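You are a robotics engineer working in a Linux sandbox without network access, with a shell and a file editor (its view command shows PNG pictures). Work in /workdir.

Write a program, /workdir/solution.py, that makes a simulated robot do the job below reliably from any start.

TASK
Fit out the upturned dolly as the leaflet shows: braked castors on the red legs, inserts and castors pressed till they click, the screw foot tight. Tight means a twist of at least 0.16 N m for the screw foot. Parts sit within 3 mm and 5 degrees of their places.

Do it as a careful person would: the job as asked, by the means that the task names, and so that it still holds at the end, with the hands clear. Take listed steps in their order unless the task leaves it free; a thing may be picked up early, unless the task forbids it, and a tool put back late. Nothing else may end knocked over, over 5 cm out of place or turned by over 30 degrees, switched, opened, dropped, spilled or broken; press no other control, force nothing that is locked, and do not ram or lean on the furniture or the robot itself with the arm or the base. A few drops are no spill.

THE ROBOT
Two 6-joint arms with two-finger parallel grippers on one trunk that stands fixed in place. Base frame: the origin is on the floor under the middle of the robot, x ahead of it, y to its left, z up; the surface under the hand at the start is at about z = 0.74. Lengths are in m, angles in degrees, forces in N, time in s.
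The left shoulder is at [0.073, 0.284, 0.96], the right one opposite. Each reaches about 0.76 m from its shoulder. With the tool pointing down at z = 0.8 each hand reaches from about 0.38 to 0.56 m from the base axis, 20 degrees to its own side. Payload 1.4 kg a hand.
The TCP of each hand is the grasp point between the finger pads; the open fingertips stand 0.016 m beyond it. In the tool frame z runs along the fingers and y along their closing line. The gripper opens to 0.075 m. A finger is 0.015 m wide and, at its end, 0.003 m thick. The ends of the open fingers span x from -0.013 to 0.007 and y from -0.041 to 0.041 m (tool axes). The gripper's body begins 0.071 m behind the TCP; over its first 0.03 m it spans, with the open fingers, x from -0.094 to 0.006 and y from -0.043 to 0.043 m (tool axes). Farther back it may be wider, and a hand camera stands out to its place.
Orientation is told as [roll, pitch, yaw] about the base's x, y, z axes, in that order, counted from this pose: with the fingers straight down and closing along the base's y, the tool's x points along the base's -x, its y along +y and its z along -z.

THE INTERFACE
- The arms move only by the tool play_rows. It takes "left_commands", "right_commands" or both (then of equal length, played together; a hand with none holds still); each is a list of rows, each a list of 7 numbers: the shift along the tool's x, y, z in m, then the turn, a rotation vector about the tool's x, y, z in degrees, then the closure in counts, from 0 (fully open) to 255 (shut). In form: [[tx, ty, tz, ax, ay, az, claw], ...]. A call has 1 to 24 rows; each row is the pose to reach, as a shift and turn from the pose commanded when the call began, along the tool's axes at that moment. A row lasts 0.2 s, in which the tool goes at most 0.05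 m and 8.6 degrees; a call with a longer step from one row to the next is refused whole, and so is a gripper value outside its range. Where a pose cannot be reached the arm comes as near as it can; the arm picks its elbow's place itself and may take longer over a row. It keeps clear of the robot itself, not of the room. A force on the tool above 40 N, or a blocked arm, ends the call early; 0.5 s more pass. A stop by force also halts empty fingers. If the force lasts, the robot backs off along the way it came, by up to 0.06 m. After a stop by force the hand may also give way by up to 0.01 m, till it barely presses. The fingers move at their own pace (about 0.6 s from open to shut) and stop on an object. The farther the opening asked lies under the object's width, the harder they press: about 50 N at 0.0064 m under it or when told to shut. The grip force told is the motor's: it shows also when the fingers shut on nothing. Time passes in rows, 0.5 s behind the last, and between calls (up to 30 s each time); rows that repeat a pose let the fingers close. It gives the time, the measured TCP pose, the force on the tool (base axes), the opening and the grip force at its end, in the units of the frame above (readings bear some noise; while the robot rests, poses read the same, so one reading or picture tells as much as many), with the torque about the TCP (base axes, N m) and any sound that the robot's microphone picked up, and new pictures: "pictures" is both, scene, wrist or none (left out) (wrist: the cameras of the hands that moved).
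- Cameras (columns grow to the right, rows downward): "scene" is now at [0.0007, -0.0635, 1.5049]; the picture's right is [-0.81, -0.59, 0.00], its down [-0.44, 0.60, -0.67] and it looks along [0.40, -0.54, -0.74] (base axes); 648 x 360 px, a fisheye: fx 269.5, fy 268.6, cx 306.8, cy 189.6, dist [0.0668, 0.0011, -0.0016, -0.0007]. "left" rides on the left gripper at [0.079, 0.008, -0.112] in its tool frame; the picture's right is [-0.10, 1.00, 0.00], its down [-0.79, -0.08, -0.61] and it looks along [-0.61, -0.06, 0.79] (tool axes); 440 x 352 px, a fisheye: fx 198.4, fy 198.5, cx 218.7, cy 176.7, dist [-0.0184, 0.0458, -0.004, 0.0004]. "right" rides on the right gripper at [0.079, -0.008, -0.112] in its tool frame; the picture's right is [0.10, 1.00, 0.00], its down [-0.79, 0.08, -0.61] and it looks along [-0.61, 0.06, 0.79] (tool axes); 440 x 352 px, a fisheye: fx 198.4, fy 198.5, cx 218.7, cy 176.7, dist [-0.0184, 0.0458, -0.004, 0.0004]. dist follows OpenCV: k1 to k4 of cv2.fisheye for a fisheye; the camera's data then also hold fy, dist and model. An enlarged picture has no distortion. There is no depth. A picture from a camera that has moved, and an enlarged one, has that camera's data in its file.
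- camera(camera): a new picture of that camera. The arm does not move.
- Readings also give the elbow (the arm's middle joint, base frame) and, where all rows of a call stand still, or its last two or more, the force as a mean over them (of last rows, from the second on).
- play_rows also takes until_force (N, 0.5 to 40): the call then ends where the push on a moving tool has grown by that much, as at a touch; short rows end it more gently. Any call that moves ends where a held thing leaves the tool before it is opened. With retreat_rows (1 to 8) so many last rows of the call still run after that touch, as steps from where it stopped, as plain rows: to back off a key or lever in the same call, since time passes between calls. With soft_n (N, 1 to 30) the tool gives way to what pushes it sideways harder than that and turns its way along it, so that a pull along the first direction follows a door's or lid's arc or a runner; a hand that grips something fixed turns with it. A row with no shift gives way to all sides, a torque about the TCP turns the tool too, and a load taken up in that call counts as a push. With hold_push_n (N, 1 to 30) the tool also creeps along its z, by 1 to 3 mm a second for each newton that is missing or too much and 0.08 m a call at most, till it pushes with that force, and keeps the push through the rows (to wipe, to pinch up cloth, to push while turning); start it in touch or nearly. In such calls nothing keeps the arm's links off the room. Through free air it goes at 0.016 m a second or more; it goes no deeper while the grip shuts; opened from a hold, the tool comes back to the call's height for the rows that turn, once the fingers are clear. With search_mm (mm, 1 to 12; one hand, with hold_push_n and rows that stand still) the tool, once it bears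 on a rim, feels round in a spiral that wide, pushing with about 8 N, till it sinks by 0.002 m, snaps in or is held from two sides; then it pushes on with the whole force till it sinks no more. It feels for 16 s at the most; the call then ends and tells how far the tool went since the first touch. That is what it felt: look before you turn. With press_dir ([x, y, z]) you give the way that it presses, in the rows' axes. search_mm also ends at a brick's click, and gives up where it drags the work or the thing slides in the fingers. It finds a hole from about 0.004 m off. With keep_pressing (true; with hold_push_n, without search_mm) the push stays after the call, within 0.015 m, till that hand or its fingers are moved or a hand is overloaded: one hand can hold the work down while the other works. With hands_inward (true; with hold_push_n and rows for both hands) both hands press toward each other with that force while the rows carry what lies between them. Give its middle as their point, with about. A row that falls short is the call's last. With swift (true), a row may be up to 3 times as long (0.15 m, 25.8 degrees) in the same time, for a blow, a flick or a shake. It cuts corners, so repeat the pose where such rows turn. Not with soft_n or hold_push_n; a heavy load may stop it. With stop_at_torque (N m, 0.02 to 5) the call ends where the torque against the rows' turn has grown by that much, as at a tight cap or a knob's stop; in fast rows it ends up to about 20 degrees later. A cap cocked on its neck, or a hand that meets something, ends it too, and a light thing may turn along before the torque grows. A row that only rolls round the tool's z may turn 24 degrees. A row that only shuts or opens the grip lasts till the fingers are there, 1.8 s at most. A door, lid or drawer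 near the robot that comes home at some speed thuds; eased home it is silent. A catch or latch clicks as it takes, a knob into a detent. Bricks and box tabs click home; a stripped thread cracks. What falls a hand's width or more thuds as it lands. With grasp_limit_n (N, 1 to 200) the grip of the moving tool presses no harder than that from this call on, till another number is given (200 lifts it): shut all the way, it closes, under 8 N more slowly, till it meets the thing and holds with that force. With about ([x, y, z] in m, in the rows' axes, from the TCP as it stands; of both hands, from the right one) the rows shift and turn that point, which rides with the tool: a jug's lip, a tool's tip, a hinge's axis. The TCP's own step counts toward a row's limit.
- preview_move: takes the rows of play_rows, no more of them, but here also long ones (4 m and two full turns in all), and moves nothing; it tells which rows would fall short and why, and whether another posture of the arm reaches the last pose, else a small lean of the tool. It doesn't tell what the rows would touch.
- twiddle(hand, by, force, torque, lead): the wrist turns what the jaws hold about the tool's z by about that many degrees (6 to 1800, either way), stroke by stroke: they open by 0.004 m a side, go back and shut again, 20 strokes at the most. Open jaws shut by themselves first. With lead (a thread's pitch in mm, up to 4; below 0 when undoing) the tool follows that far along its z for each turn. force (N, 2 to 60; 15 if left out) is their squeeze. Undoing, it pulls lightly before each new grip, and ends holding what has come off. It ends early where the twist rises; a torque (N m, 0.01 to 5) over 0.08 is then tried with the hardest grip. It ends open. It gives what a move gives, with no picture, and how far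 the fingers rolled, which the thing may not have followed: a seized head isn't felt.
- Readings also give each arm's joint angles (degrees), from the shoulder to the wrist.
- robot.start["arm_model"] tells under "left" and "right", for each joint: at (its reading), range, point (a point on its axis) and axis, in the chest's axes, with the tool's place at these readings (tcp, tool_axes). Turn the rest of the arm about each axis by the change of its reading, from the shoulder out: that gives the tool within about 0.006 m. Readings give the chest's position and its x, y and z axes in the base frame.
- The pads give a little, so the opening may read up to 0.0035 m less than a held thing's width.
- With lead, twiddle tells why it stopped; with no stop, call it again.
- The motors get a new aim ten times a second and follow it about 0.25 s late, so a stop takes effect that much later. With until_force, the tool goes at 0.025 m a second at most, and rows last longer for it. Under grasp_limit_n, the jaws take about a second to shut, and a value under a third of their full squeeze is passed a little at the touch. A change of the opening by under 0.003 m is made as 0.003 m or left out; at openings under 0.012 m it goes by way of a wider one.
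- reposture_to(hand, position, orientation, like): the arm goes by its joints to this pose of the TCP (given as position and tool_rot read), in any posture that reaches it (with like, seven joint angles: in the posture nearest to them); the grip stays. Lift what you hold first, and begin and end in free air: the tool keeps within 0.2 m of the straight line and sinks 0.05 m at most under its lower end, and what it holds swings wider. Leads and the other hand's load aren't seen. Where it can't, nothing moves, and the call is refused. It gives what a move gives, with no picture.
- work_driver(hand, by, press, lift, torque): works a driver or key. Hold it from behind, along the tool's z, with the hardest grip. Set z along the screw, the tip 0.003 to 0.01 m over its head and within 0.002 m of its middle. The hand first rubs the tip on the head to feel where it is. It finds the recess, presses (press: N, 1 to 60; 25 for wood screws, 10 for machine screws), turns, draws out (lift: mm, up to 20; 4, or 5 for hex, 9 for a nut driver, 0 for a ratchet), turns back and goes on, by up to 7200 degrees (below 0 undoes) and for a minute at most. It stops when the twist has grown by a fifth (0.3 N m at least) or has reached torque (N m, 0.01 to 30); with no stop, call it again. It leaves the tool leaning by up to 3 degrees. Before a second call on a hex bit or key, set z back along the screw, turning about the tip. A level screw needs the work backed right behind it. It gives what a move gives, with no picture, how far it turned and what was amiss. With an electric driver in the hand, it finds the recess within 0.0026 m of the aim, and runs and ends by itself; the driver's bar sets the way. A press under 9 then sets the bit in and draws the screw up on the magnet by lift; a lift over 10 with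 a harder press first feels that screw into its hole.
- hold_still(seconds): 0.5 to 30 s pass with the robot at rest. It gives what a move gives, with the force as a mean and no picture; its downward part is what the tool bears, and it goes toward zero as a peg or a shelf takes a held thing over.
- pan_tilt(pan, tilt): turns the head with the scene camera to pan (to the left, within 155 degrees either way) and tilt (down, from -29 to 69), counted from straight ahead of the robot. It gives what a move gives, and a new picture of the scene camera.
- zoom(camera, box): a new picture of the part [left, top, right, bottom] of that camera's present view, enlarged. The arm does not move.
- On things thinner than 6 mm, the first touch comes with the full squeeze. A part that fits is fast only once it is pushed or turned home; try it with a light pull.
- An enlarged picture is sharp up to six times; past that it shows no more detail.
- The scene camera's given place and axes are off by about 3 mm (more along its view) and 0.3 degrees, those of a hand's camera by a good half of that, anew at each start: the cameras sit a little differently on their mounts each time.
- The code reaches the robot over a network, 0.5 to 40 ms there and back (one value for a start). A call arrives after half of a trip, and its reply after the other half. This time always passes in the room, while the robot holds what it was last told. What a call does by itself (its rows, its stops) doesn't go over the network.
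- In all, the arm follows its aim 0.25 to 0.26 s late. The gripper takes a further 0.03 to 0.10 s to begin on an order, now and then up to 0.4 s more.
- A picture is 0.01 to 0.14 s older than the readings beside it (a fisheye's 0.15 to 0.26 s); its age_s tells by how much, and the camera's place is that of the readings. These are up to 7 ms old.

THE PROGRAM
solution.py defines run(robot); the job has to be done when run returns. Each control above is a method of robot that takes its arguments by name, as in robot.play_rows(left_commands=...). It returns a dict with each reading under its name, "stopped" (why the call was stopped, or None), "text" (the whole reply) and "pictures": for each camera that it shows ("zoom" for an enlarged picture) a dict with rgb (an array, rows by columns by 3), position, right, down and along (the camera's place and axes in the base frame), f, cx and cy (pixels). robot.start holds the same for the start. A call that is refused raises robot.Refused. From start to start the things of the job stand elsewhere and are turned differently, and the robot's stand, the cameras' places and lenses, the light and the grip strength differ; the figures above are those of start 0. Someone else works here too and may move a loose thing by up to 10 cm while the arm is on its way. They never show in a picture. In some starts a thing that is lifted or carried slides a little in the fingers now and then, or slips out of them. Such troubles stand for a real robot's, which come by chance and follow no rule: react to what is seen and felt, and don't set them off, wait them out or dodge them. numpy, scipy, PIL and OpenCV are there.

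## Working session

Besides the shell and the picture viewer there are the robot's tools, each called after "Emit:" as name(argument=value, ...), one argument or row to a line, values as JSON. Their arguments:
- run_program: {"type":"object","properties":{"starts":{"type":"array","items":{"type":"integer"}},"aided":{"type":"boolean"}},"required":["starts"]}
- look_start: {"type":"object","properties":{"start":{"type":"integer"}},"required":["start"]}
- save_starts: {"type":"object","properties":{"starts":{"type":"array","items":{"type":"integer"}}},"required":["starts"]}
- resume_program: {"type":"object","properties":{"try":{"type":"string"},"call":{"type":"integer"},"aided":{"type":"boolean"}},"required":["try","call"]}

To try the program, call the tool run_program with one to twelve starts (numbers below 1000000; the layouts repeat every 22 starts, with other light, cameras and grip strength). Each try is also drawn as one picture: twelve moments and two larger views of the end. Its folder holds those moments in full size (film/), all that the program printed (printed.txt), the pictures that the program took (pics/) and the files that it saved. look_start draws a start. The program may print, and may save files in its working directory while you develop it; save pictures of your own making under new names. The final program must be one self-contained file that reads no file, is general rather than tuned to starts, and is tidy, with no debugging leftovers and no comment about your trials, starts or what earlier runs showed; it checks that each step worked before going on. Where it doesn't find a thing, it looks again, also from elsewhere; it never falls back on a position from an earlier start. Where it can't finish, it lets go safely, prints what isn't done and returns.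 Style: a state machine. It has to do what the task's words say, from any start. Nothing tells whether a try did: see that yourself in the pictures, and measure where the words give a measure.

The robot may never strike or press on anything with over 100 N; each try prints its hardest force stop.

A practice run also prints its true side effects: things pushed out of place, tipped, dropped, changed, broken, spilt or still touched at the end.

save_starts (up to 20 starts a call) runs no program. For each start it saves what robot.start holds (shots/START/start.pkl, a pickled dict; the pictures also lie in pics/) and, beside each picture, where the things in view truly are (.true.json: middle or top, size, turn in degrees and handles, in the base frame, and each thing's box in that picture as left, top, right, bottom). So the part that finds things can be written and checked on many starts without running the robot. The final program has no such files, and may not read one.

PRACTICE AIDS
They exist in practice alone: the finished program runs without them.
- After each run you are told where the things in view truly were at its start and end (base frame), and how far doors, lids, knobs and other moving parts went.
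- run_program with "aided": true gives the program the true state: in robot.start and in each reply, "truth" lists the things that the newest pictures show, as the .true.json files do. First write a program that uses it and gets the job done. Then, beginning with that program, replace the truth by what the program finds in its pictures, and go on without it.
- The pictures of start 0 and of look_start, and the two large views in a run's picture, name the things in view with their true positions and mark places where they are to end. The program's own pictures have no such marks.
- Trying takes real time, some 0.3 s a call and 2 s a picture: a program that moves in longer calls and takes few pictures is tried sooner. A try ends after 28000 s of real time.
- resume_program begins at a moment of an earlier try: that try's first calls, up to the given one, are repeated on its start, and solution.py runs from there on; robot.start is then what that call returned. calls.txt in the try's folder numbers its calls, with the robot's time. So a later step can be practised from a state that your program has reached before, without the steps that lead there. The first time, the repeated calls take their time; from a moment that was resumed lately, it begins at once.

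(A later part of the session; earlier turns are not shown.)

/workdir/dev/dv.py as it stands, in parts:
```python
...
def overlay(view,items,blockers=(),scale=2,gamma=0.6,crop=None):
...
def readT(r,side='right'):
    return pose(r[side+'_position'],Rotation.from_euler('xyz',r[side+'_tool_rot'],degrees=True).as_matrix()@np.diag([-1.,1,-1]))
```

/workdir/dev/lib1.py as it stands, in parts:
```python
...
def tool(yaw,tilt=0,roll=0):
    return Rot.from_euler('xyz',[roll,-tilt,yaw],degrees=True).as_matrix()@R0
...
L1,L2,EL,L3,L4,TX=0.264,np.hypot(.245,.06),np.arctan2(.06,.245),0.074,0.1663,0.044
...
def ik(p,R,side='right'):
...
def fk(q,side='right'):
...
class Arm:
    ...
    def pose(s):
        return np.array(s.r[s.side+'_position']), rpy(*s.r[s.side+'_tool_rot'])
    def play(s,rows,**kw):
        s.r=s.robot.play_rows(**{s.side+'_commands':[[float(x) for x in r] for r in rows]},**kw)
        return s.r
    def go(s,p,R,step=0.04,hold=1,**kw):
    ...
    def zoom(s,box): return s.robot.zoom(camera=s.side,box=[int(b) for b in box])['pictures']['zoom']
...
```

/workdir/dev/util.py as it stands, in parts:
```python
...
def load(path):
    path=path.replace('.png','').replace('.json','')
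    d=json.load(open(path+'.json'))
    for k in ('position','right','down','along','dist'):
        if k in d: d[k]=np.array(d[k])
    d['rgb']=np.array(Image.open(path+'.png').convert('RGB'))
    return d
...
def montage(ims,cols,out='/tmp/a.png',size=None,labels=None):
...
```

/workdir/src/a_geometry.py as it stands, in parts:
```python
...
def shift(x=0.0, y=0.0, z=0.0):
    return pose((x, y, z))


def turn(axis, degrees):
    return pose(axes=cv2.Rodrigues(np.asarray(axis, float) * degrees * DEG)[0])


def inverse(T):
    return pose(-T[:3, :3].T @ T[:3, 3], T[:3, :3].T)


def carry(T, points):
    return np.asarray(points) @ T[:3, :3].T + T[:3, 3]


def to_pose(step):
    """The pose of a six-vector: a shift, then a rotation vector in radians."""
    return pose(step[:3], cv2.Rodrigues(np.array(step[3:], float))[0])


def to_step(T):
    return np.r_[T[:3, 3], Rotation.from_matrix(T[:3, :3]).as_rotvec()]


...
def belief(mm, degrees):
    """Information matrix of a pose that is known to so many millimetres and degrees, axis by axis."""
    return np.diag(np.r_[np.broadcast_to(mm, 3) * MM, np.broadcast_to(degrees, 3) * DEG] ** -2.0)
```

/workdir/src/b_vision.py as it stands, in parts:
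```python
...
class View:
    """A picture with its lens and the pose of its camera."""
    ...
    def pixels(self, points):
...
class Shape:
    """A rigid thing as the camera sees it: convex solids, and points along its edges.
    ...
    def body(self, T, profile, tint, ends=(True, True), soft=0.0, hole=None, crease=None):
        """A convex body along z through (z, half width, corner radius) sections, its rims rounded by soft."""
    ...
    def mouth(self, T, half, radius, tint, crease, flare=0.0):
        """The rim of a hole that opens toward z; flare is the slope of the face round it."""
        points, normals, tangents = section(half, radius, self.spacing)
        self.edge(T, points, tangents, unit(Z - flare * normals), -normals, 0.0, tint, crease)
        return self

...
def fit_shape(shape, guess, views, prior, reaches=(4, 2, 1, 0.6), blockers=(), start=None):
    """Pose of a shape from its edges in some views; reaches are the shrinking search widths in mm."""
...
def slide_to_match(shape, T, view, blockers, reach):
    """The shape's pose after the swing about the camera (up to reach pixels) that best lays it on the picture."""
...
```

```bash
cd /workdir/dev; cat > e2.py <<'EOF'
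from dv import *
import lib1
from lib1 import L1,L2,L3,L4,TX,EL
from scipy.optimize import least_squares
O=pickle.load(open('/tmp/m2.pkl','rb'))
TD=shift(.37,-.39,.74)@turn(Z,-90)
def FK(q): p,R=lib1.fk(q); return pose(p,R)
def IK(T): return lib1.ik(T[:3,3],T[:3,:3])
U=np.r_[[1e3]*3,[1/DEG]*3]
def pot(q):
    a=np.radians(q); T=FK(q)
    e=L1*np.cos(a[1]); w=e+L2*np.cos(a[1]+a[2]-EL); g=carry(T,[-.04,0,-.1])[2]
    return 9.81*(1.4*e/2+1.0*(e+w)/2+0.8*w+0.8*g)
def tau(q): return np.array([-(pot(q+np.eye(6)[k]*.01)-pot(q))/(.01*DEG) for k in range(6)])
def chain(q,e):
    # e: 7x6 per-link errors
    T=shift(.06,-.3,.96)@to_pose(e[0])@turn(Z,q[0])@shift(.02)@to_pose(e[1])@turn(Y,q[1])@shift(z=L1)@to_pose(e[2])@turn(Y,q[2])@shift(-.06,0,.245)@to_pose(e[3])@turn(Y,q[3])@shift(z=L3)@to_pose(e[4])@turn(X,90-q[4])@to_pose(e[5])@turn(Z,q[5])@shift(TX,0,L4)@to_pose(e[6])
    return T
for st in (1,3,8):
    o=[x for x in O if x['st']==st]
    M=to_pose(np.mean([to_step(inverse(readT(x['r']))@x['C']) for x in o],0))
    for x in o:
        x['read']=x['C']@inverse(M); x['qr']=IK(x['read']); x['tau']=tau(x['qr']); x['s']=np.sign(x['q']-x['qr'])
        x['true']=TD@inverse(x['T'])@x['read']
        x['W']=np.linalg.cholesky(np.linalg.inv(np.linalg.inv(x['info'])+np.linalg.inv(belief(.2,.03)))).T
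    for name,use in (('off',''),('off+sag','s'),('sag+bl','sb'),('sag+bl+gain','sbg'),('sag+bl+geo','sbe'),('all','sbgeh')):
        def unpack(p): return p[:6],p[6:12]*('s' in use),p[12:18]*('b' in use),p[18:24]*('g' in use),p[24:66].reshape(7,6)/U*np.array([1]+['e' in use]*5+[1])[:,None],p[66:72]*('h' in use)
        def pred(p,x):
            d,c,b,g,e,h=unpack(p); a=(x['qr']-[0,10,100,55,90,0])*DEG
            return chain(x['qr']+d+c*x['tau']-b*x['s']+g*np.sin(a)+h*(np.cos(a)-1),e)
        sig=np.r_[[2]*6,[.5,.2,.2,1,1,1],[.3]*6,[.5]*6,np.tile([1,1,1,.2,.2,.2],7),[.5]*6]
        def res(p): return np.concatenate([x['W']@to_step(inverse(x['T'])@x['read']@inverse(pred(p,x))@TD) for x in o]+[p/sig])
        p=np.zeros(72)
        for it in range(2):
            r=res(p); J=np.array([(res(p+np.eye(72)[k]*1e-3)-r)/1e-3 for k in range(72)]).T; p=p-np.linalg.lstsq(J,r,rcond=None)[0]
        E=np.array([to_step(inverse(pred(p,x))@x['true'])*U for x in o])
        print(st,name.ljust(12),'chi %.2f'%np.sqrt(np.mean(res(p)[:-72]**2)),'sd',E.std(0).round(2))
        if name in('sag+bl','all'):
            d,c,b,g,e,h=unpack(p); print('    d',d.round(2),'c',c.round(3),'b',b.round(2),'\n    g',g.round(2),'h',h.round(2),'base',(e[0]*U).round(2),'cam',(e[6]*U).round(2))
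print(o[0]['tau'])
EOF
time python3 e2.py
```

```text
1 off          chi 2.49 sd [0.7  0.67 0.46 0.14 0.16 0.13]
1 off+sag      chi 2.21 sd [0.61 0.56 0.43 0.11 0.14 0.12]
1 sag+bl       chi 1.92 sd [0.58 0.45 0.46 0.1  0.14 0.11]
    d [ 0.25 -0.24 -0.13 -0.79 -0.31 -0.81] c [-0.     0.051  0.073  0.858  1.138  0.887] b [ 0.07  0.03 -0.   -0.01  0.03  0.  ] 
    g [-0. -0.  0.  0.  0.  0.] h [ 0. -0.  0.  0. -0.  0.] base [-3.17  0.48 -0.57  0.05 -0.54  0.  ] cam [-1.74  0.31  0.12 -0.04 -0.06 -0.02]
1 sag+bl+gain  chi 1.88 sd [0.57 0.46 0.44 0.1  0.14 0.11]
1 sag+bl+geo   chi 1.86 sd [0.54 0.44 0.43 0.09 0.14 0.11]
1 all          chi 1.64 sd [0.48 0.42 0.39 0.09 0.13 0.1 ]
    d [ 0.16 -0.22  0.64 -1.23 -0.21 -0.89] c [ 0.     0.087 -0.083  1.501  0.132  0.75 ] b [ 0.09  0.01 -0.01 -0.01  0.05 -0.  ] 
    g [-0.25 -0.38 -0.04  0.5  -0.42 -0.04] h [ 0.86  0.8  -0.28  1.45 -0.72  0.06] base [-2.62  0.59  0.23  0.02 -0.45  0.  ] cam [-1.77  0.31 -0.12 -0.04 -0.07 -0.02]
3 off          chi 2.28 sd [0.65 0.64 0.46 0.14 0.17 0.11]
3 off+sag      chi 2.01 sd [0.57 0.53 0.42 0.1  0.15 0.11]
3 sag+bl       chi 1.77 sd [0.51 0.44 0.42 0.09 0.14 0.1 ]
    d [ 0.03 -0.27 -0.15 -0.76 -0.03  1.66] c [0.    0.045 0.124 0.842 1.049 0.389] b [ 0.03  0.01 -0.01 -0.01  0.08  0.02] 
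    g [ 0.  0.  0. -0. -0. -0.] h [0. 0. 0. 0. 0. 0.] base [-0.63 -1.61  0.9   0.02 -0.4   0.  ] cam [ 0.42  1.34 -2.84 -0.04  0.08 -0.02]
3 sag+bl+gain  chi 1.75 sd [0.51 0.46 0.4  0.1  0.15 0.1 ]
3 sag+bl+geo   chi 1.73 sd [0.51 0.42 0.39 0.09 0.14 0.1 ]
3 all          chi 1.63 sd [0.5  0.41 0.37 0.09 0.13 0.1 ]
    d [ 0.   -0.2   0.66 -1.01 -0.06  1.56] c [ 0.     0.069 -0.062  1.362  1.239 -0.115] b [ 0.03  0.01 -0.   -0.    0.08  0.02] 
    g [-0.04 -0.34 -0.1   0.41  0.02 -0.02] h [ 0.14  0.54 -0.18  1.23 -1.12 -0.  ] base [-0.19 -1.58  0.23  0.01 -0.33  0.  ] cam [ 0.38  1.34 -1.61 -0.04  0.09 -0.03]
8 off          chi 2.19 sd [0.61 0.64 0.45 0.14 0.14 0.11]
8 off+sag      chi 1.91 sd [0.54 0.52 0.43 0.11 0.12 0.11]
8 sag+bl       chi 1.64 sd [0.46 0.48 0.43 0.11 0.12 0.09]
    d [ 0.26 -0.27 -0.34 -1.19 -0.69  2.43] c [0.    0.047 0.156 0.68  1.093 0.16 ] b [ 0.05  0.03 -0.    0.01  0.06  0.01] 
    g [ 0.  0.  0. -0. -0.  0.] h [-0.  0.  0.  0. -0.  0.] base [-3.53 -1.66 -0.2   0.13 -0.54  0.  ] cam [-0.08  0.71  0.85 -0.06  0.02  0.  ]
8 sag+bl+gain  chi 1.63 sd [0.46 0.49 0.43 0.11 0.12 0.09]
8 sag+bl+geo   chi 1.57 sd [0.45 0.44 0.42 0.1  0.12 0.1 ]
8 all          chi 1.50 sd [0.43 0.44 0.42 0.1  0.11 0.1 ]
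    d [ 0.22 -0.24  0.2  -1.44 -0.48  2.39] c [-0.     0.078  0.021  1.075  1.387  0.029] b [ 0.05  0.03 -0.01  0.01  0.06  0.01] 
    g [ 0.   -0.34 -0.02  0.31  0.18 -0.  ] h [ 0.09  0.39 -0.24  1.28 -0.82  0.02] base [-2.93 -1.64  0.16  0.13 -0.47  0.  ] cam [-0.13  0.72  0.15 -0.05  0.03  0.  ]
[-0.      6.6904  5.227   0.1917 -0.0235 -0.0041]
real	0m26.469s
user	0m30.181s
sys	0m0.024s
```

```bash
cd /workdir/dev; cat > m3.py <<'EOF'
from dv import *
I=np.eye(4)
def mm(rows): return [tuple(np.array(x)*MM for x in r) for r in rows]
def insert(P,sp=1*MM):
    s=Shape(sp); p=P
    s.body(I,mm([(-32+p['hh'],p['pw']-p['cw'],p['pr']),(-32+p['hh']+p['cl'],p['pw'],p['pr']),(0,p['pw'],p['pr'])]),'white',ends=(True,False))
    s.body(I,mm([(0,12.5,p['r']),(p['hh'],12.5,p['r'])]),'white',soft=p['soft']*MM,crease='light')
    s.mouth(shift(z=(p['hh']-p['hd'])*MM),p['hr']*MM,p['hr']*MM,'light','light',flare=1)
    return s
def buffer(P,sp=1*MM):
    s=Shape(sp); p=P
    s.body(I,mm([(-30+p['hh'],p['pw']-p['cw'],p['pr']),(-30+p['hh']+p['cl'],p['pw'],p['pr']),(0,p['pw'],p['pr'])]),'black',ends=(True,False))
    s.body(I,mm([(0,12.5,p['r']),(p['hh']-p['tl'],12.5,p['r']),(p['hh'],12.5-p['tw'],p['r'])]),'black')
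    return s
def ring(P,sp=1.5*MM):
    s=Shape(sp); p=P; R=28
    s.body(I,mm([(0,R-p['c'],R-p['c']),(p['c'],R,R),(16-p['c'],R,R),(16,R-p['c'],R-p['c'])]),'yellow',hole=mm([(-1,p['h']+.7,1),(17,p['h']+.7,1)]))
    s.mouth(shift(z=(16-p['hd'])*MM),p['h']*MM,p['hr']*MM,'yellow','light',flare=1)
    s.mouth(shift(z=p['hd']*MM)@turn(X,180),p['h']*MM,p['hr']*MM,'yellow','light',flare=1)
    return s
PI=dict(hh=12,pw=10.3,cw=1.2,cl=2.5,pr=1,r=2,soft=.5,hd=1.5,hr=5.2)
PB=dict(hh=14,pw=10.3,cw=1.2,cl=2.5,pr=1,r=2,tl=3,tw=2)
PR=dict(c=2,h=13,hd=1.5,hr=1.5)
if __name__=='__main__':
    d='/workdir/runs/005_start1/pics/'
    ims=[]
    for build,P,name,T in ((insert,PI,'004_zoom',shift(.294,-.626,.76)@turn(Z,-125)),(buffer,PB,'001_zoom',shift(.301,-.751,.7525)@turn(Z,83)@turn(Y,-90)),(ring,PR,'027_zoom',shift(.317,.023,.74)@turn(Z,-83))):
        v=View(load(d+name)); s=build(P)
        T=slide_to_match(s,T,v,(),50)
        f=fit_shape(s,T,[v],belief(3,1.5),(3,2,1,.6)); print(name,f.share,f.error)
        c=v.pixels(f.T[:3,3]); h=130 if build is insert else 110 if build is buffer else 160
        ims.append(overlay(v,[(s,f.T)],scale=300/h,gamma=.5,crop=(max(0,c[0]-h),max(0,c[1]-h),c[0]+h,c[1]+h)))
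    montage(ims,3)
EOF
rm -f /tmp/a.png; python3 m3.py
```

```text
004_zoom 0.961352657004831 0.10982867015004565
001_zoom 0.8134328358208955 0.1491434265498917
027_zoom 0.8181818181818182 0.16296257996941513
```

View /tmp/a.png

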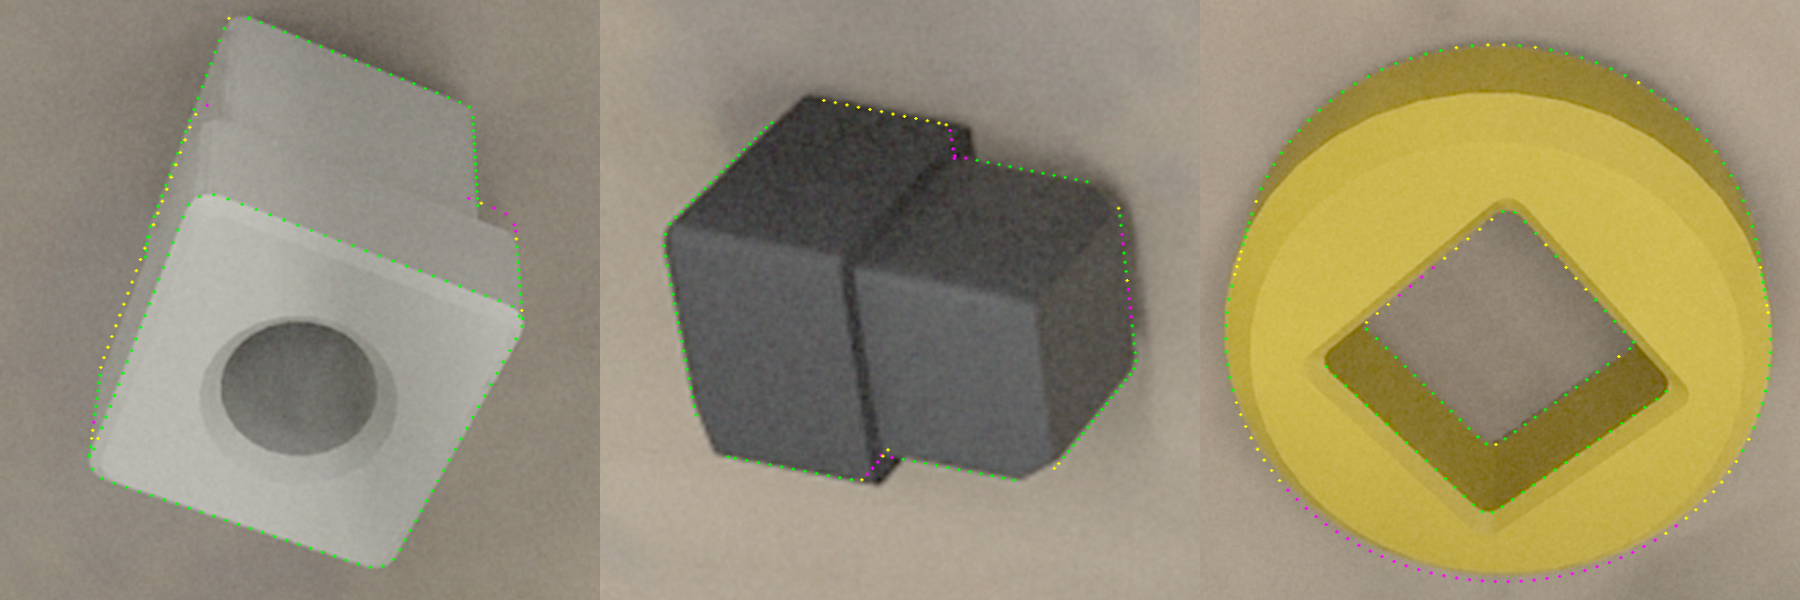

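```bash
cd /workdir/dev; cat > t5.py <<'EOF'
def run(robot):
    A=Arm(robot,'right'); log=[]
    def jgo(q1,n=None,hold=0):
        q0=ik(A.cp,A.cR); n=n or int(np.ceil(np.abs((q1-q0)*[1.6,1.6,1.6,1,1,1]).max()/5))+1
        path=[fk(q0+(q1-q0)*k/n) for k in range(1,n+1)]
        rows=[list(A.cR.T@(p-A.cp))+list(Rot.from_matrix(A.cR.T@R).as_rotvec(degrees=True))+[0] for p,R in path]
        r=A.play(rows+[rows[-1]]*hold); A.cp,A.cR=path[-1]
        log.append((r['time'],q1.copy(),ik(*A.pose()),r['right_joint angles'],r['right_ft_force']))
    t0=time.time()
    for p,R in (([0.33,-0.4,0.88],tool(0)),([0.47,-0.5,0.87],tool(-60,10))):
        q=ik(p,R); jgo(q); jgo(q,1); jgo(q,1,4)
        s=np.array([1,1,-1,1,1,1.])
        for d in [.2]*8+[-.2]*12+[.2]*8+[1]*2+[-1]*3+[3,-3,3,-3]:
            q=q+d*s; jgo(q,1)
        jgo(q,1); jgo(q,1,10)
        for d in (3,-3): q=q+d*s; jgo(q,10); jgo(q,1,5)
    pickle.dump(log,open('j.pkl','wb')); print(time.time()-t0)
EOF
cat lib1.py t5.py > ../solution.py
```

```text
(no output)
```

Emit:
run_program(
  starts=[2,3],
)

```text
start 2: the program ran to its end; ended at 89 s after 92 calls; force stops 0; side effects: none; picture: runs/011_start2/film.png
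truly, at the start (base frame, m): end buffer middle [0.249, -0.729, 0.752], turned -96.0 degrees; bumper ring middle [0.235, 0.015, 0.748], turned -83.0 degrees; end buffer middle [0.313, -0.713, 0.752], turned 75.0 degrees; bumper ring middle [0.324, 0.003, 0.748], turned -114.0 degrees; end buffer middle [0.375, -0.769, 0.752], turned -115.0 degrees; bumper ring middle [0.424, -0.021, 0.748], turned -90.0 degrees; end buffer middle [0.545, -0.721, 0.752], turned 54.0 degrees; bumper ring middle [0.56, -0.035, 0.748], turned -94.0 degrees; leg insert middle [0.378, -0.704, 0.756], turned -80.0 degrees; plain castor middle [0.258, -0.165, 0.792], turned -83.0 degrees; leg insert middle [0.293, -0.655, 0.756], turned -108.0 degrees; plain castor middle [0.443, -0.142, 0.792], turned -83.0 degrees; leg insert middle [0.381, -0.608, 0.756], turned -67.0 degrees; braked castor middle [0.32, -0.161, 0.792], turned -83.0 degrees; leg insert middle [0.446, -0.669, 0.756], turned -81.0 degrees; braked castor middle [0.505, -0.137, 0.792], turned -83.0 degrees
truly, at the end (base frame, m): end buffer middle [0.249, -0.729, 0.752], turned -96.0 degrees; bumper ring middle [0.235, 0.015, 0.748], turned -83.0 degrees; end buffer middle [0.313, -0.713, 0.752], turned 75.0 degrees; bumper ring middle [0.324, 0.003, 0.748], turned -114.0 degrees; end buffer middle [0.375, -0.769, 0.752], turned -115.0 degrees; bumper ring middle [0.424, -0.021, 0.748], turned -90.0 degrees; end buffer middle [0.545, -0.721, 0.752], turned 54.0 degrees; bumper ring middle [0.56, -0.035, 0.748], turned -94.0 degrees; leg insert middle [0.378, -0.704, 0.756], turned -80.0 degrees; plain castor middle [0.258, -0.165, 0.792], turned -83.0 degrees; leg insert middle [0.293, -0.655, 0.756], turned -108.0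 degrees; plain castor middle [0.443, -0.142, 0.792], turned -83.0 degrees; leg insert middle [0.381, -0.608, 0.756], turned -67.0 degrees; braked castor middle [0.32, -0.161, 0.792], turned -83.0 degrees; leg insert middle [0.446, -0.669, 0.756], turned -81.0 degrees; braked castor middle [0.505, -0.137, 0.792], turned -83.0 degrees
80.63411855697632

start 3: the program ran to its end; ended at 89 s after 92 calls; force stops 0; side effects: none; picture: runs/011_start3/film.png
truly, at the start (base frame, m): end buffer middle [0.228, -0.708, 0.752], turned -70.0 degrees; bumper ring middle [0.249, 0.014, 0.748], turned -92.0 degrees; end buffer middle [0.343, -0.787, 0.752], turned 73.0 degrees; bumper ring middle [0.333, 0.02, 0.748], turned -81.0 degrees; end buffer middle [0.345, -0.717, 0.752], turned -112.0 degrees; bumper ring middle [0.429, 0.012, 0.748], turned -92.0 degrees; end buffer middle [0.445, -0.73, 0.752], turned 116.0 degrees; bumper ring middle [0.582, -0.11, 0.748], turned -111.0 degrees; leg insert middle [0.291, -0.611, 0.756], turned -120.0 degrees; plain castor middle [0.242, -0.144, 0.792], turned -85.0 degrees; leg insert middle [0.221, -0.634, 0.756], turned -70.0 degrees; plain castor middle [0.427, -0.128, 0.792], turned -85.0 degrees; leg insert middle [0.354, -0.653, 0.756], turned -111.0 degrees; braked castor middle [0.304, -0.142, 0.792], turned -85.0 degrees; leg insert middle [0.483, -0.656, 0.756], turned -80.0 degrees; braked castor middle [0.489, -0.126, 0.792], turned -85.0 degrees
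truly, at the end (base frame, m): end buffer middle [0.228, -0.708, 0.752], turned -70.0 degrees; bumper ring middle [0.249, 0.014, 0.748], turned -92.0 degrees; end buffer middle [0.343, -0.787, 0.752], turned 73.0 degrees; bumper ring middle [0.333, 0.02, 0.748], turned -81.0 degrees; end buffer middle [0.345, -0.717, 0.752], turned -112.0 degrees; bumper ring middle [0.429, 0.012, 0.748], turned -92.0 degrees; end buffer middle [0.445, -0.73, 0.752], turned 116.0 degrees; bumper ring middle [0.582, -0.11, 0.748], turned -111.0 degrees; leg insert middle [0.291, -0.611, 0.756], turned -120.0 degrees; plain castor middle [0.242, -0.144, 0.792], turned -85.0 degrees; leg insert middle [0.221, -0.634, 0.756], turned -70.0 degrees; plain castor middle [0.427, -0.128, 0.792], turned -85.0 degrees; leg insert middle [0.354, -0.653, 0.756], turned -111.0 degrees; braked castor middle [0.304, -0.142, 0.792], turned -85.0 degrees; leg insert middle [0.483, -0.656, 0.756], turned -80.0 degrees; braked castor middle [0.489, -0.126, 0.792], turned -85.0 degrees
80.34314393997192
```

```bash
cd /workdir/dev; python3 - <<'EOF'
import pickle,numpy as np
np.set_printoptions(precision=2,suppress=True,linewidth=170,floatmode='fixed',sign=' ')
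A=pickle.load(open('/workdir/runs/011_start2/j.pkl','rb')); B=pickle.load(open('/workdir/runs/011_start3/j.pkl','rb'))
n=len(A)//2
for k in range(n):
    a=A[k]; b=B[k]; c=A[n+k]
    print('%5.1f %5.1f'%(a[0],a[1][0]-A[0][1][0]),a[2]-a[1],b[2]-b[1],c[2]-c[1])
EOF
```

```text
  3.5   0.0 [ 0.02  0.18 -0.45  0.11  0.16 -0.08] [-0.03 -0.29 -0.11  0.15  0.19 -0.03] [ 0.35 -0.21  0.05  0.04  0.19 -0.16]
  4.2   0.0 [-0.04  0.27 -0.52  0.22  0.22 -0.14] [-0.12 -0.28 -0.13  0.18  0.28 -0.12] [ 0.25 -0.26 -0.00 -0.00  0.22 -0.17]
  5.8   0.0 [-0.04  0.27 -0.52  0.22  0.22 -0.14] [-0.12 -0.27 -0.12  0.16  0.28 -0.12] [ 0.25 -0.26 -0.00 -0.00  0.22 -0.17]
  6.5   0.2 [ 0.01  0.03 -0.05 -0.21  0.02 -0.09] [-0.02 -0.57  0.34 -0.33  0.02 -0.02] [ 0.09  0.02 -0.49  0.35  0.05 -0.01]
  7.2   0.4 [-0.18  0.09 -0.11 -0.07 -0.08 -0.38] [-0.07 -0.43  0.32 -0.20 -0.11 -0.07] [ 0.01 -0.16 -0.08  0.03 -0.14  0.12]
  7.9   0.6 [ 0.08 -0.11  0.22 -0.39 -0.28 -0.12] [ 0.05 -0.28  0.38 -0.17 -0.24 -0.05] [-0.12 -0.33  0.16 -0.01  0.05 -0.09]
  8.6   0.8 [-0.20 -0.02  0.16 -0.17  0.01 -0.40] [-0.19 -0.25  0.22 -0.00  0.01 -0.19] [-0.10 -0.47  0.24 -0.14 -0.18 -0.07]
  9.4   1.0 [-0.16 -0.19  0.35 -0.38 -0.19 -0.36] [-0.21 -0.41  0.45 -0.29 -0.29 -0.31] [-0.19 -0.48  0.54 -0.26 -0.04 -0.12]
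 10.1   1.2 [-0.19 -0.14  0.14 -0.12 -0.06 -0.39] [-0.18 -0.16 -0.00  0.04 -0.06 -0.28] [ 0.03 -0.63  0.68 -0.41 -0.29  0.09]
 10.8   1.4 [-0.10 -0.32  0.36 -0.37 -0.26 -0.31] [-0.11 -0.38  0.34 -0.29 -0.26 -0.21] [-0.12 -0.29  0.10 -0.01 -0.13 -0.13]
 11.5   1.6 [-0.11 -0.22  0.31 -0.28 -0.03 -0.42] [-0.18 -0.46  0.32 -0.10 -0.13 -0.38] [-0.16 -0.16 -0.16  0.20 -0.04 -0.15]
 12.2   1.4 [ 0.09  0.03  0.04 -0.10  0.08 -0.02] [-0.04 -0.23  0.10  0.01  0.10 -0.24] [ 0.02 -0.06 -0.19  0.16  0.05  0.02]
 12.9   1.2 [ 0.07  0.23 -0.12  0.06  0.27  0.07] [ 0.27 -0.07 -0.06  0.17 -0.21  0.07] [ 0.14  0.09 -0.38  0.45 -0.17  0.04]
 13.7   1.0 [ 0.26  0.23  0.09 -0.19  0.02  0.36] [ 0.19 -0.07  0.53 -0.51  0.08  0.19] [ 0.06  0.22 -0.15  0.04  0.23  0.15]
 14.4   0.8 [ 0.03  0.42 -0.10  0.14  0.28  0.13] [ 0.01  0.12  0.36 -0.34  0.27  0.11] [-0.12  0.39 -0.24  0.18  0.40 -0.03]
 15.1   0.6 [-0.01  0.48 -0.33  0.31  0.12  0.09] [ 0.09  0.13  0.15 -0.07 -0.01  0.19] [ 0.05  0.29  0.04  0.03  0.13  0.13]
 15.8   0.4 [ 0.10  0.27 -0.10  0.04  0.25  0.10] [-0.07  0.39 -0.12  0.16  0.28  0.03] [ 0.15  0.36 -0.13  0.04  0.04  0.21]
 16.5   0.2 [ 0.20  0.27 -0.14  0.18  0.06  0.30] [ 0.09  0.38 -0.24  0.10  0.19  0.09] [ 0.08  0.47 -0.27  0.25  0.26  0.23]
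 17.3   0.0 [ 0.05  0.45 -0.30  0.35  0.26  0.15] [-0.06  0.55 -0.52  0.28  0.32 -0.07] [ 0.14  0.40 -0.28  0.29  0.10  0.27]
 18.0  -0.2 [ 0.20  0.41 -0.37  0.35  0.14  0.30] [ 0.13  0.41 -0.34  0.19  0.07  0.13] [ 0.12  0.55 -0.61  0.46  0.07  0.34]
 18.7  -0.4 [ 0.05  0.46 -0.42  0.42  0.27  0.25] [ 0.08  0.56 -0.40  0.30  0.27  0.18] [-0.06  0.70 -0.63  0.49  0.34  0.06]
 19.4  -0.6 [ 0.15  0.11 -0.09  0.23  0.19  0.25] [ 0.23  0.10 -0.20  0.19  0.03  0.23] [ 0.09  0.52 -0.34  0.43  0.20  0.30]
 20.1  -0.8 [ 0.24  0.42 -0.36  0.33 -0.12  0.23] [ 0.06  0.30 -0.37  0.36  0.23  0.06] [ 0.13  0.68 -0.63  0.69  0.15  0.33]
 20.9  -0.6 [ 0.16  0.07 -0.07  0.01 -0.26  0.06] [ 0.09  0.11 -0.04  0.12 -0.00  0.08] [ 0.04  0.36 -0.12  0.16 -0.02  0.12]
 21.6  -0.4 [-0.04 -0.13  0.17 -0.21 -0.05 -0.14] [ 0.08 -0.07  0.07  0.03 -0.11  0.08] [-0.01  0.22  0.10 -0.12 -0.23 -0.02]
 22.3  -0.2 [ 0.20  0.12 -0.09  0.12 -0.31  0.00] [ 0.28 -0.18  0.10 -0.19 -0.28  0.18] [-0.07  0.02  0.36 -0.14 -0.05 -0.16]
 23.0   0.0 [-0.06 -0.17  0.13 -0.09 -0.06 -0.26] [ 0.12  0.01  0.06 -0.10 -0.10  0.02] [-0.01 -0.15  0.48 -0.31 -0.22 -0.01]
 23.7   0.2 [-0.09  0.05 -0.21  0.27  0.12 -0.29] [ 0.04 -0.22  0.27 -0.28 -0.30 -0.06] [-0.12 -0.30  0.43 -0.29 -0.07 -0.12]
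 24.4   0.4 [ 0.06 -0.17 -0.07  0.03 -0.14 -0.24] [-0.24 -0.16  0.12 -0.15 -0.05 -0.34] [-0.14 -0.09  0.04  0.07  0.06 -0.11]
 25.2   0.6 [ 0.08 -0.35  0.14 -0.18 -0.25 -0.12] [-0.16 -0.39  0.39 -0.39 -0.25 -0.26] [-0.13 -0.39  0.38 -0.30 -0.14 -0.11]
 25.9   0.8 [ 0.03 -0.18  0.09 -0.16 -0.03 -0.27] [-0.18 -0.35  0.05 -0.04  0.00 -0.28] [-0.07 -0.52  0.46 -0.13 -0.08 -0.02]
 26.6   1.8 [-0.05 -0.30  0.36 -0.35 -0.15 -0.05] [-0.25 -0.43  0.28 -0.02 -0.19 -0.46] [-0.07 -0.47  0.67 -0.19 -0.19 -0.03]
 27.4   2.8 [-0.18 -0.22  0.24 -0.11 -0.00 -0.09] [-0.25 -0.48  0.21  0.09 -0.10 -0.56] [-0.14 -0.35  0.21  0.03 -0.22 -0.03]
 28.1   1.8 [ 0.11  0.15  0.08 -0.10  0.26  0.20] [ 0.08  0.17 -0.12  0.31  0.28 -0.22] [ 0.27  0.13  0.27 -0.12  0.12  0.03]
 28.9   0.8 [ 0.06  0.41 -0.32  0.35  0.19  0.26] [ 0.09  0.18 -0.17  0.33  0.21 -0.11] [ 0.01  0.31  0.11  0.11  0.28  0.02]
 29.6  -0.2 [ 0.02  0.16 -0.03  0.17  0.17  0.32] [-0.02  0.23 -0.25  0.37  0.36 -0.12] [ 0.17  0.25 -0.04  0.24  0.17 -0.00]
 30.3   2.8 [-0.23 -0.33  0.27  0.01  0.08 -0.34] [ 0.02 -0.07  0.30 -0.30 -0.31  0.12] [-0.01 -0.90  0.89 -0.36 -0.18  0.07]
 31.0  -0.2 [ 0.13  0.37 -0.32  0.44  0.11  0.23] [ 0.14  0.23 -0.54  0.26  0.07  0.24] [-0.04  0.04  0.31  0.34  0.18  0.11]
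 31.7   2.8 [-0.06 -0.40  0.26 -0.09 -0.18 -0.17] [ 0.02 -0.37  0.05  0.28 -0.22 -0.09] [ 0.19 -1.05  0.96 -0.32  0.04  0.08]
 32.4  -0.2 [ 0.11  0.38 -0.16 -0.04  0.10  0.11] [-0.26  0.16 -0.38  0.30  0.14 -0.26] [ 0.37 -0.22  0.90 -0.19  0.12  0.39]
 33.2  -0.2 [ 0.04  0.38 -0.13 -0.06  0.20  0.14] [-0.21  0.13 -0.30  0.24  0.14 -0.21] [ 0.21 -0.28  0.97 -0.21  0.12  0.34]
 35.9  -0.2 [ 0.04  0.38 -0.13 -0.06  0.20  0.14] [-0.21  0.13 -0.30  0.24  0.14 -0.21] [ 0.21 -0.28  0.97 -0.21  0.12  0.34]
 38.4   2.8 [-0.14 -0.18  0.25 -0.21 -0.20 -0.15] [-0.20 -0.46  0.49 -0.47 -0.23 -0.41] [-0.10 -0.50  0.30 -0.04 -0.18 -0.21]
 40.1   2.8 [-0.14 -0.17  0.21 -0.18 -0.20 -0.14] [-0.20 -0.48  0.51 -0.48 -0.23 -0.41] [-0.07 -0.47  0.25 -0.02 -0.18 -0.18]
 42.6  -0.2 [-0.06  0.64 -0.64  0.46  0.33  0.14] [ 0.01  0.52 -0.57  0.59  0.30  0.21] [ 0.13  0.60 -0.61  0.31  0.42  0.04]
 44.4  -0.2 [-0.05  0.62 -0.65  0.48  0.33  0.15] [ 0.03  0.51 -0.56  0.59  0.30  0.23] [ 0.10  0.57 -0.57  0.29  0.42  0.01]
```

```bash
cd /workdir/dev; python3 - <<'EOF'
import pickle,numpy as np
np.set_printoptions(precision=2,suppress=True,linewidth=170,floatmode='fixed',sign=' ')
A=pickle.load(open('/workdir/runs/011_start2/j.pkl','rb')); B=pickle.load(open('/workdir/runs/011_start3/j.pkl','rb'))
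n=len(A)//2
def J(a):
    q=np.delete(np.array(a[3]),2); q[4]=180-q[4]; return q
for k in range(n):
    a=A[k]; b=B[k]; c=A[n+k]
    if k%2==0 or k>29: print('%5.1f %5.1f'%(a[0],a[1][0]-A[0][1][0]),J(a)-a[1],J(b)-b[1],J(c)-c[1],a[4])
d=np.array([J(a)-a[2] for a in A+B]); print(d.mean(0),d.std(0))
import lib1
d=np.array([lib1.fk(J(a))[0]-lib1.fk(a[2])[0] for a in A+B])*1e3; print(d.mean(0),d.std(0))
EOF
```

```text
  3.5   0.0 [-0.03  0.20 -0.45  0.15  0.20 -0.13] [-0.13 -0.30 -0.15  0.15  0.20 -0.13] [ 0.39 -0.25  0.09 -0.04  0.23 -0.11] [3.7, -2.3, 0.9]
  5.8   0.0 [-0.03  0.20 -0.45  0.15  0.20 -0.13] [-0.13 -0.30 -0.15  0.15  0.20 -0.13] [ 0.29 -0.25 -0.11  0.06  0.23 -0.11] [0.4, -0.4, 0.6]
  7.2   0.4 [-0.13  0.10 -0.05 -0.05 -0.10 -0.33] [-0.03 -0.40  0.25 -0.25 -0.10 -0.13] [-0.01 -0.15 -0.11 -0.04 -0.17  0.09] [0.5, -0.8, -0.2]
  8.6   0.8 [-0.13 -0.00  0.15 -0.15 -0.00 -0.33] [-0.13 -0.20  0.25 -0.05 -0.00 -0.23] [-0.11 -0.45  0.29 -0.14 -0.17 -0.11] [0.0, 0.9, -0.3]
 10.1   1.2 [-0.23 -0.10  0.15 -0.15 -0.00 -0.43] [-0.13 -0.20  0.05 -0.05 -0.10 -0.23] [-0.01 -0.65  0.69 -0.44 -0.27  0.09] [-2.2, -0.1, -0.4]
 11.5   1.6 [-0.13 -0.20  0.25 -0.35 -0.00 -0.43] [-0.23 -0.50  0.35 -0.15 -0.10 -0.43] [-0.21 -0.25 -0.01  0.16 -0.07 -0.11] [2.5, -1.3, -0.6]
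 12.9   1.2 [ 0.07  0.20 -0.05  0.05  0.30  0.07] [ 0.27 -0.10 -0.05  0.15 -0.20  0.07] [ 0.09  0.05 -0.41  0.46 -0.17  0.09] [-1.0, 0.3, 0.0]
 14.4   0.8 [ 0.07  0.50 -0.15  0.15  0.30  0.17] [-0.03  0.20  0.25 -0.25  0.30  0.07] [-0.11  0.45 -0.31  0.16  0.33 -0.01] [0.0, -0.3, -0.6]
 15.8   0.4 [ 0.07  0.30 -0.15  0.15  0.30  0.17] [-0.03  0.40 -0.15  0.15  0.20  0.07] [ 0.19  0.35 -0.11  0.06  0.03  0.29] [1.9, -1.0, 0.4]
 17.3   0.0 [ 0.07  0.50 -0.35  0.45  0.30  0.27] [-0.03  0.50 -0.45  0.25  0.30  0.07] [ 0.09  0.45 -0.31  0.36  0.13  0.29] [1.5, -0.9, -0.5]
 18.7  -0.4 [ 0.07  0.40 -0.35  0.45  0.30  0.27] [ 0.07  0.60 -0.45  0.35  0.30  0.17] [-0.01  0.75 -0.71  0.56  0.33  0.09] [1.4, 0.1, -0.8]
 20.1  -0.8 [ 0.27  0.40 -0.35  0.25 -0.10  0.27] [ 0.07  0.30 -0.45  0.35  0.20  0.07] [ 0.19  0.65 -0.61  0.66  0.13  0.29] [0.1, -0.4, 0.1]
 21.6  -0.4 [-0.03 -0.10  0.15 -0.15 -0.10 -0.13] [ 0.17 -0.10  0.15 -0.05 -0.20  0.07] [-0.01  0.15  0.09 -0.14 -0.17 -0.01] [-0.6, -0.8, 0.2]
 23.0   0.0 [-0.03 -0.20  0.15 -0.05 -0.10 -0.23] [ 0.07 -0.00  0.05 -0.15 -0.10 -0.03] [-0.01 -0.15  0.49 -0.34 -0.27 -0.01] [-0.4, -0.4, -0.1]
 24.4   0.4 [-0.03 -0.20 -0.05  0.05 -0.10 -0.23] [-0.23 -0.20  0.15 -0.15  0.00 -0.33] [-0.11 -0.15  0.19 -0.04  0.03 -0.11] [-0.5, 0.0, -0.3]
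 25.9   0.8 [ 0.07 -0.20  0.05 -0.15 -0.10 -0.23] [-0.13 -0.30  0.05 -0.05 -0.00 -0.23] [-0.01 -0.55  0.59 -0.24 -0.07 -0.01] [-0.2, -0.8, 0.3]
 26.6   1.8 [-0.03 -0.30  0.35 -0.35 -0.10 -0.03] [-0.23 -0.50  0.25  0.05 -0.20 -0.33] [-0.11 -0.35  0.49 -0.04 -0.17 -0.01] [-1.1, -0.4, 0.9]
 27.4   2.8 [-0.13 -0.20  0.25 -0.05 -0.00 -0.03] [-0.23 -0.40  0.15  0.15 -0.10 -0.53] [-0.11 -0.35  0.19  0.06 -0.27 -0.01] [-6.0, 2.1, -0.8]
 28.1   1.8 [ 0.17  0.20  0.05 -0.05  0.20  0.27] [ 0.07  0.20 -0.15  0.35  0.30 -0.23] [ 0.19  0.15  0.29 -0.14  0.13 -0.01] [4.4, -0.4, -0.5]
 28.9   0.8 [ 0.07  0.40 -0.35  0.35  0.20  0.27] [ 0.17  0.20 -0.15  0.35  0.20 -0.03] [-0.01  0.35 -0.01  0.16  0.33 -0.01] [0.9, 0.0, -0.2]
 29.6  -0.2 [ 0.07  0.20 -0.05  0.15  0.20  0.27] [-0.03  0.30 -0.25  0.35  0.40 -0.13] [ 0.09  0.25 -0.01  0.16  0.23 -0.01] [3.1, -0.2, -0.5]
 30.3   2.8 [-0.23 -0.30  0.25  0.05  0.10 -0.33] [ 0.07 -0.10  0.25 -0.25 -0.30  0.17] [-0.01 -0.95  0.99 -0.44 -0.17  0.09] [-2.3, 1.1, -0.3]
 31.0  -0.2 [ 0.07  0.40 -0.35  0.45  0.10  0.17] [ 0.17  0.30 -0.55  0.25  0.10  0.27] [-0.01  0.05  0.39  0.26  0.13  0.09] [-0.3, -0.3, 0.2]
 31.7   2.8 [-0.03 -0.40  0.25 -0.15 -0.20 -0.13] [ 0.07 -0.30 -0.05  0.35 -0.30 -0.03] [ 0.19 -1.05  0.89 -0.24  0.03  0.09] [-1.0, 0.8, 0.6]
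 32.4  -0.2 [ 0.07  0.40 -0.15 -0.05  0.10  0.07] [-0.23  0.20 -0.35  0.25  0.10 -0.23] [ 0.39 -0.15  0.79 -0.14  0.13  0.39] [6.3, -1.1, -0.5]
 33.2  -0.2 [ 0.07  0.40 -0.15 -0.05  0.20  0.17] [-0.23  0.20 -0.35  0.25  0.20 -0.23] [ 0.19 -0.15  0.79 -0.14  0.03  0.39] [1.7, -0.7, 0.2]
 35.9  -0.2 [ 0.07  0.40 -0.15 -0.05  0.20  0.17] [-0.23  0.20 -0.35  0.25  0.20 -0.23] [ 0.19 -0.15  0.79 -0.14  0.03  0.39] [1.7, -0.3, -0.3]
 38.4   2.8 [-0.13 -0.20  0.25 -0.25 -0.20 -0.13] [-0.23 -0.50  0.55 -0.45 -0.20 -0.43] [-0.11 -0.45  0.29 -0.04 -0.17 -0.21] [-2.1, 0.4, -0.3]
 40.1   2.8 [-0.13 -0.20  0.25 -0.25 -0.20 -0.13] [-0.23 -0.50  0.55 -0.45 -0.20 -0.43] [-0.11 -0.45  0.29 -0.04 -0.17 -0.21] [-1.8, -0.4, -1.3]
 42.6  -0.2 [-0.03  0.60 -0.55  0.45  0.30  0.17] [ 0.07  0.50 -0.55  0.55  0.30  0.17] [ 0.09  0.55 -0.51  0.26  0.43  0.09] [1.0, -0.8, 0.3]
 44.4  -0.2 [-0.03  0.60 -0.55  0.45  0.30  0.17] [ 0.07  0.50 -0.55  0.55  0.30  0.17] [ 0.09  0.55 -0.51  0.26  0.43  0.09] [0.3, -0.3, 0.3]
[-0.00  0.01 -0.00  0.00 -0.00  0.01] [ 0.04  0.05  0.08  0.06  0.04  0.04]
[-0.0082 -0.0074 -0.0357] [ 0.2489  0.2331  0.2321]
```

```bash
cd /workdir/dev; cat > t6.py <<'EOF'
def run(robot):
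    A=Arm(robot,'right'); log=[]
    def rec(tag,r,pic=False):
        log.append(dict(tag=tag,qc=ik(A.cp,A.cR),r={k:v for k,v in r.items() if k!='pictures'},pic=r['pictures'].get('right'),zoom=A.zoom([110,10,330,200]) if pic else None))
        p,R=A.pose()
        print(tag,r['time'],np.round((p-A.cp)*1e3,1),r['right_tool_rot'],r['right_ft_force'],r['right_ft_torque'],r['stopped'])
    A.claw=255
    for p,R in (([0.375,-0.428,0.756],tool(0)),([0.40,-0.49,0.756],tool(70))):
        p=np.array(p)
        A.go(p+[0,0,0.12],R); r=A.go(p+[0,0,0.01],R,hold=2,pictures='wrist'); rec('free',r,True)
        for d in (0.003,0.008,0.013,0.018,0.024,0.03):
            r=A.go(p-[0,0,d],R,step=0.003,hold=3,pictures='wrist' if d in(0.013,0.03) else 'none'); rec('down %g'%d,r,d in(0.013,0.03))
            if abs(r['right_ft_force'][2])>27: break
        r=A.go(p+[0,0,0.01],R,step=0.01,hold=2); rec('up',r)
        r=A.play([[0,0,0.002*k,0,0,0,255] for k in range(1,12)],until_force=4); rec('until',r); print(r['text'].split('head pan')[1])
        r=A.play([[0,0,0,0,0,0,255]]*3); rec('still',r)
        r=A.play([[0,0,0,0,0,0,255]]*15,hold_push_n=20); rec('push',r); print(r['text'].split('head pan')[1])
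        r=A.play([[0,0,0,0,0,0,255]]*3); rec('still',r)
        r=A.play([[0,0,-0.03,0,0,0,255]]*3); rec('back',r)
        A.cp,A.cR=A.pose()
        A.go(p+[0,0,0.12],R)
    pickle.dump(log,open('p.pkl','wb'))
EOF
cat lib1.py t6.py > ../solution.py
```

```text
(no output)
```

Emit:
run_program(
  starts=[2],
)

```text
start 2: the program ran to its end; ended at 51 s after 36 calls; force stops 0; side effects: none; picture: runs/012_start2/film.png
truly, at the start (base frame, m): end buffer middle [0.249, -0.729, 0.752], turned -96.0 degrees; bumper ring middle [0.235, 0.015, 0.748], turned -83.0 degrees; end buffer middle [0.313, -0.713, 0.752], turned 75.0 degrees; bumper ring middle [0.324, 0.003, 0.748], turned -114.0 degrees; end buffer middle [0.375, -0.769, 0.752], turned -115.0 degrees; bumper ring middle [0.424, -0.021, 0.748], turned -90.0 degrees; end buffer middle [0.545, -0.721, 0.752], turned 54.0 degrees; bumper ring middle [0.56, -0.035, 0.748], turned -94.0 degrees; leg insert middle [0.378, -0.704, 0.756], turned -80.0 degrees; plain castor middle [0.258, -0.165, 0.792], turned -83.0 degrees; leg insert middle [0.293, -0.655, 0.756], turned -108.0 degrees; plain castor middle [0.443, -0.142, 0.792], turned -83.0 degrees; leg insert middle [0.381, -0.608, 0.756], turned -67.0 degrees; braked castor middle [0.32, -0.161, 0.792], turned -83.0 degrees; leg insert middle [0.446, -0.669, 0.756], turned -81.0 degrees; braked castor middle [0.505, -0.137, 0.792], turned -83.0 degrees
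truly, at the end (base frame, m): end buffer middle [0.249, -0.729, 0.752], turned -96.0 degrees; bumper ring middle [0.235, 0.015, 0.748], turned -83.0 degrees; end buffer middle [0.313, -0.713, 0.752], turned 75.0 degrees; bumper ring middle [0.324, 0.003, 0.748], turned -114.0 degrees; end buffer middle [0.375, -0.769, 0.752], turned -115.0 degrees; bumper ring middle [0.424, -0.021, 0.748], turned -90.0 degrees; end buffer middle [0.545, -0.721, 0.752], turned 54.0 degrees; bumper ring middle [0.56, -0.035, 0.748], turned -94.0 degrees; leg insert middle [0.378, -0.704, 0.756], turned -80.0 degrees; plain castor middle [0.258, -0.165, 0.792], turned -83.0 degrees; leg insert middle [0.293, -0.655, 0.756], turned -108.0 degrees; plain castor middle [0.443, -0.142, 0.792], turned -83.0 degrees; leg insert middle [0.381, -0.608, 0.756], turned -67.0 degrees; braked castor middle [0.32, -0.161, 0.792], turned -83.0 degrees; leg insert middle [0.446, -0.669, 0.756], turned -81.0 degrees; braked castor middle [0.505, -0.137, 0.792], turned -83.0 degrees
-1.6, 1.3, 16.3] [0.02, -0.13, 0.01] None
up 15.8 [ 0.9 -0.6 -1.6] [-0.2, 0.2, 0.0] [1.6, -0.8, -0.9] [-0.01, 0.04, -0.01] None
until 16.9 [ 0.  -0.7 -2.8] [-0.2, 0.2, 0.0] [0.0, -0.6, 0.2] [-0.09, 0.02, -0.01] stopped in row 3 (right hand): the force on the tool changed by as much as was asked; the commanded pose now lies on the row's line, as far along as the tool got
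, tilt: [-23.7, 68.8]
stopped in row 3 (right hand): the force on the tool changed by as much as was asked; the commanded pose now lies on the row's line, as far along as the tool got
still 18.0 [ 0.  -0.7 -2.8] [-0.2, 0.2, 0.0] [0.2, 0.7, 0.6] [-0.03, 0.0, -0.02] None
push 21.6 [  1.5  -1.  -11.6] [-0.4, 0.3, 0.0] [-4.3, 1.0, 19.8] [0.05, -0.17, 0.03] None
, tilt: [-23.7, 68.8]
still 22.7 [  1.5  -1.  -11.6] [-0.4, 0.3, 0.0] [-4.8, 1.1, 19.7] [0.09, -0.21, 0.0] None
back 23.8 [  1.7  -0.8 -10.4] [-0.5, 0.2, 0.0] [3.2, -2.0, 4.9] [0.05, 0.01, -0.02] None
free 29.3 [ 4.8 -2.6  2.9] [-1.6, -0.1, 70.1] [-0.8, -0.8, 3.9] [0.08, -0.01, -0.01] None
down 0.003 31.5 [ 7.5 -6.2 11.5] [-2.3, 0.7, 70.1] [-1.2, 0.9, 7.0] [0.19, -0.01, 0.05] None
down 0.008 33.0 [ 8.3 -7.7 14.9] [-2.6, 1.0, 70.1] [-2.5, 0.2, 8.8] [0.19, 0.02, 0.05] None
down 0.013 34.5 [ 9.5 -9.4 18.3] [-2.7, 1.3, 70.0] [-2.0, -0.1, 10.8] [0.27, -0.07, 0.03] None
down 0.018 36.1 [ 10.  -10.2  22.1] [-2.8, 1.4, 69.9] [-2.9, 0.0, 13.1] [0.29, 0.03, 0.05] None
down 0.024 37.8 [ 12.6 -13.   25.1] [-3.7, 2.1, 69.7] [-1.7, 0.3, 14.8] [0.43, -0.02, 0.02] None
down 0.03 39.5 [ 14.8 -15.4  28.5] [-4.2, 2.5, 69.7] [-3.7, 0.8, 16.4] [0.26, -0.02, 0.09] None
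up 41.4 [ 6.5 -8.3 -3.2] [-2.2, 0.7, 69.8] [2.9, -2.9, 0.3] [0.03, -0.05, -0.01] None
until 42.8 [  8.6 -11.1  -2.7] [-2.9, 1.2, 69.7] [-0.4, 0.7, -0.4] [-0.05, -0.01, -0.01] stopped in row 4 (right hand): the force on the tool changed by as much as was asked; the commanded pose now lies on the row's line, as far along as the tool got
, tilt: [-23.7, 68.8]
stopped in row 4 (right hand): the force on the tool changed by as much as was asked; the commanded pose now lies on the row's line, as far along as the tool got
still 43.9 [  8.6 -11.   -2.7] [-2.9, 1.2, 69.7] [-1.4, -0.4, 0.0] [-0.07, -0.04, 0.0] None
push 47.4 [ 14.  -16.6 -11.5] [-3.9, 2.2, 69.5] [-6.5, 3.7, 20.5] [0.57, -0.26, 0.2] None
, tilt: [-23.7, 68.8]
still 48.5 [ 14.  -16.6 -11.5] [-3.9, 2.2, 69.5] [-7.4, 3.3, 18.9] [0.56, -0.22, 0.16] None
back 49.6 [ 14.1 -16.6  -9.5] [-4.1, 2.2, 69.5] [2.9, -0.9, 3.3] [0.02, 0.03, -0.03] None
```

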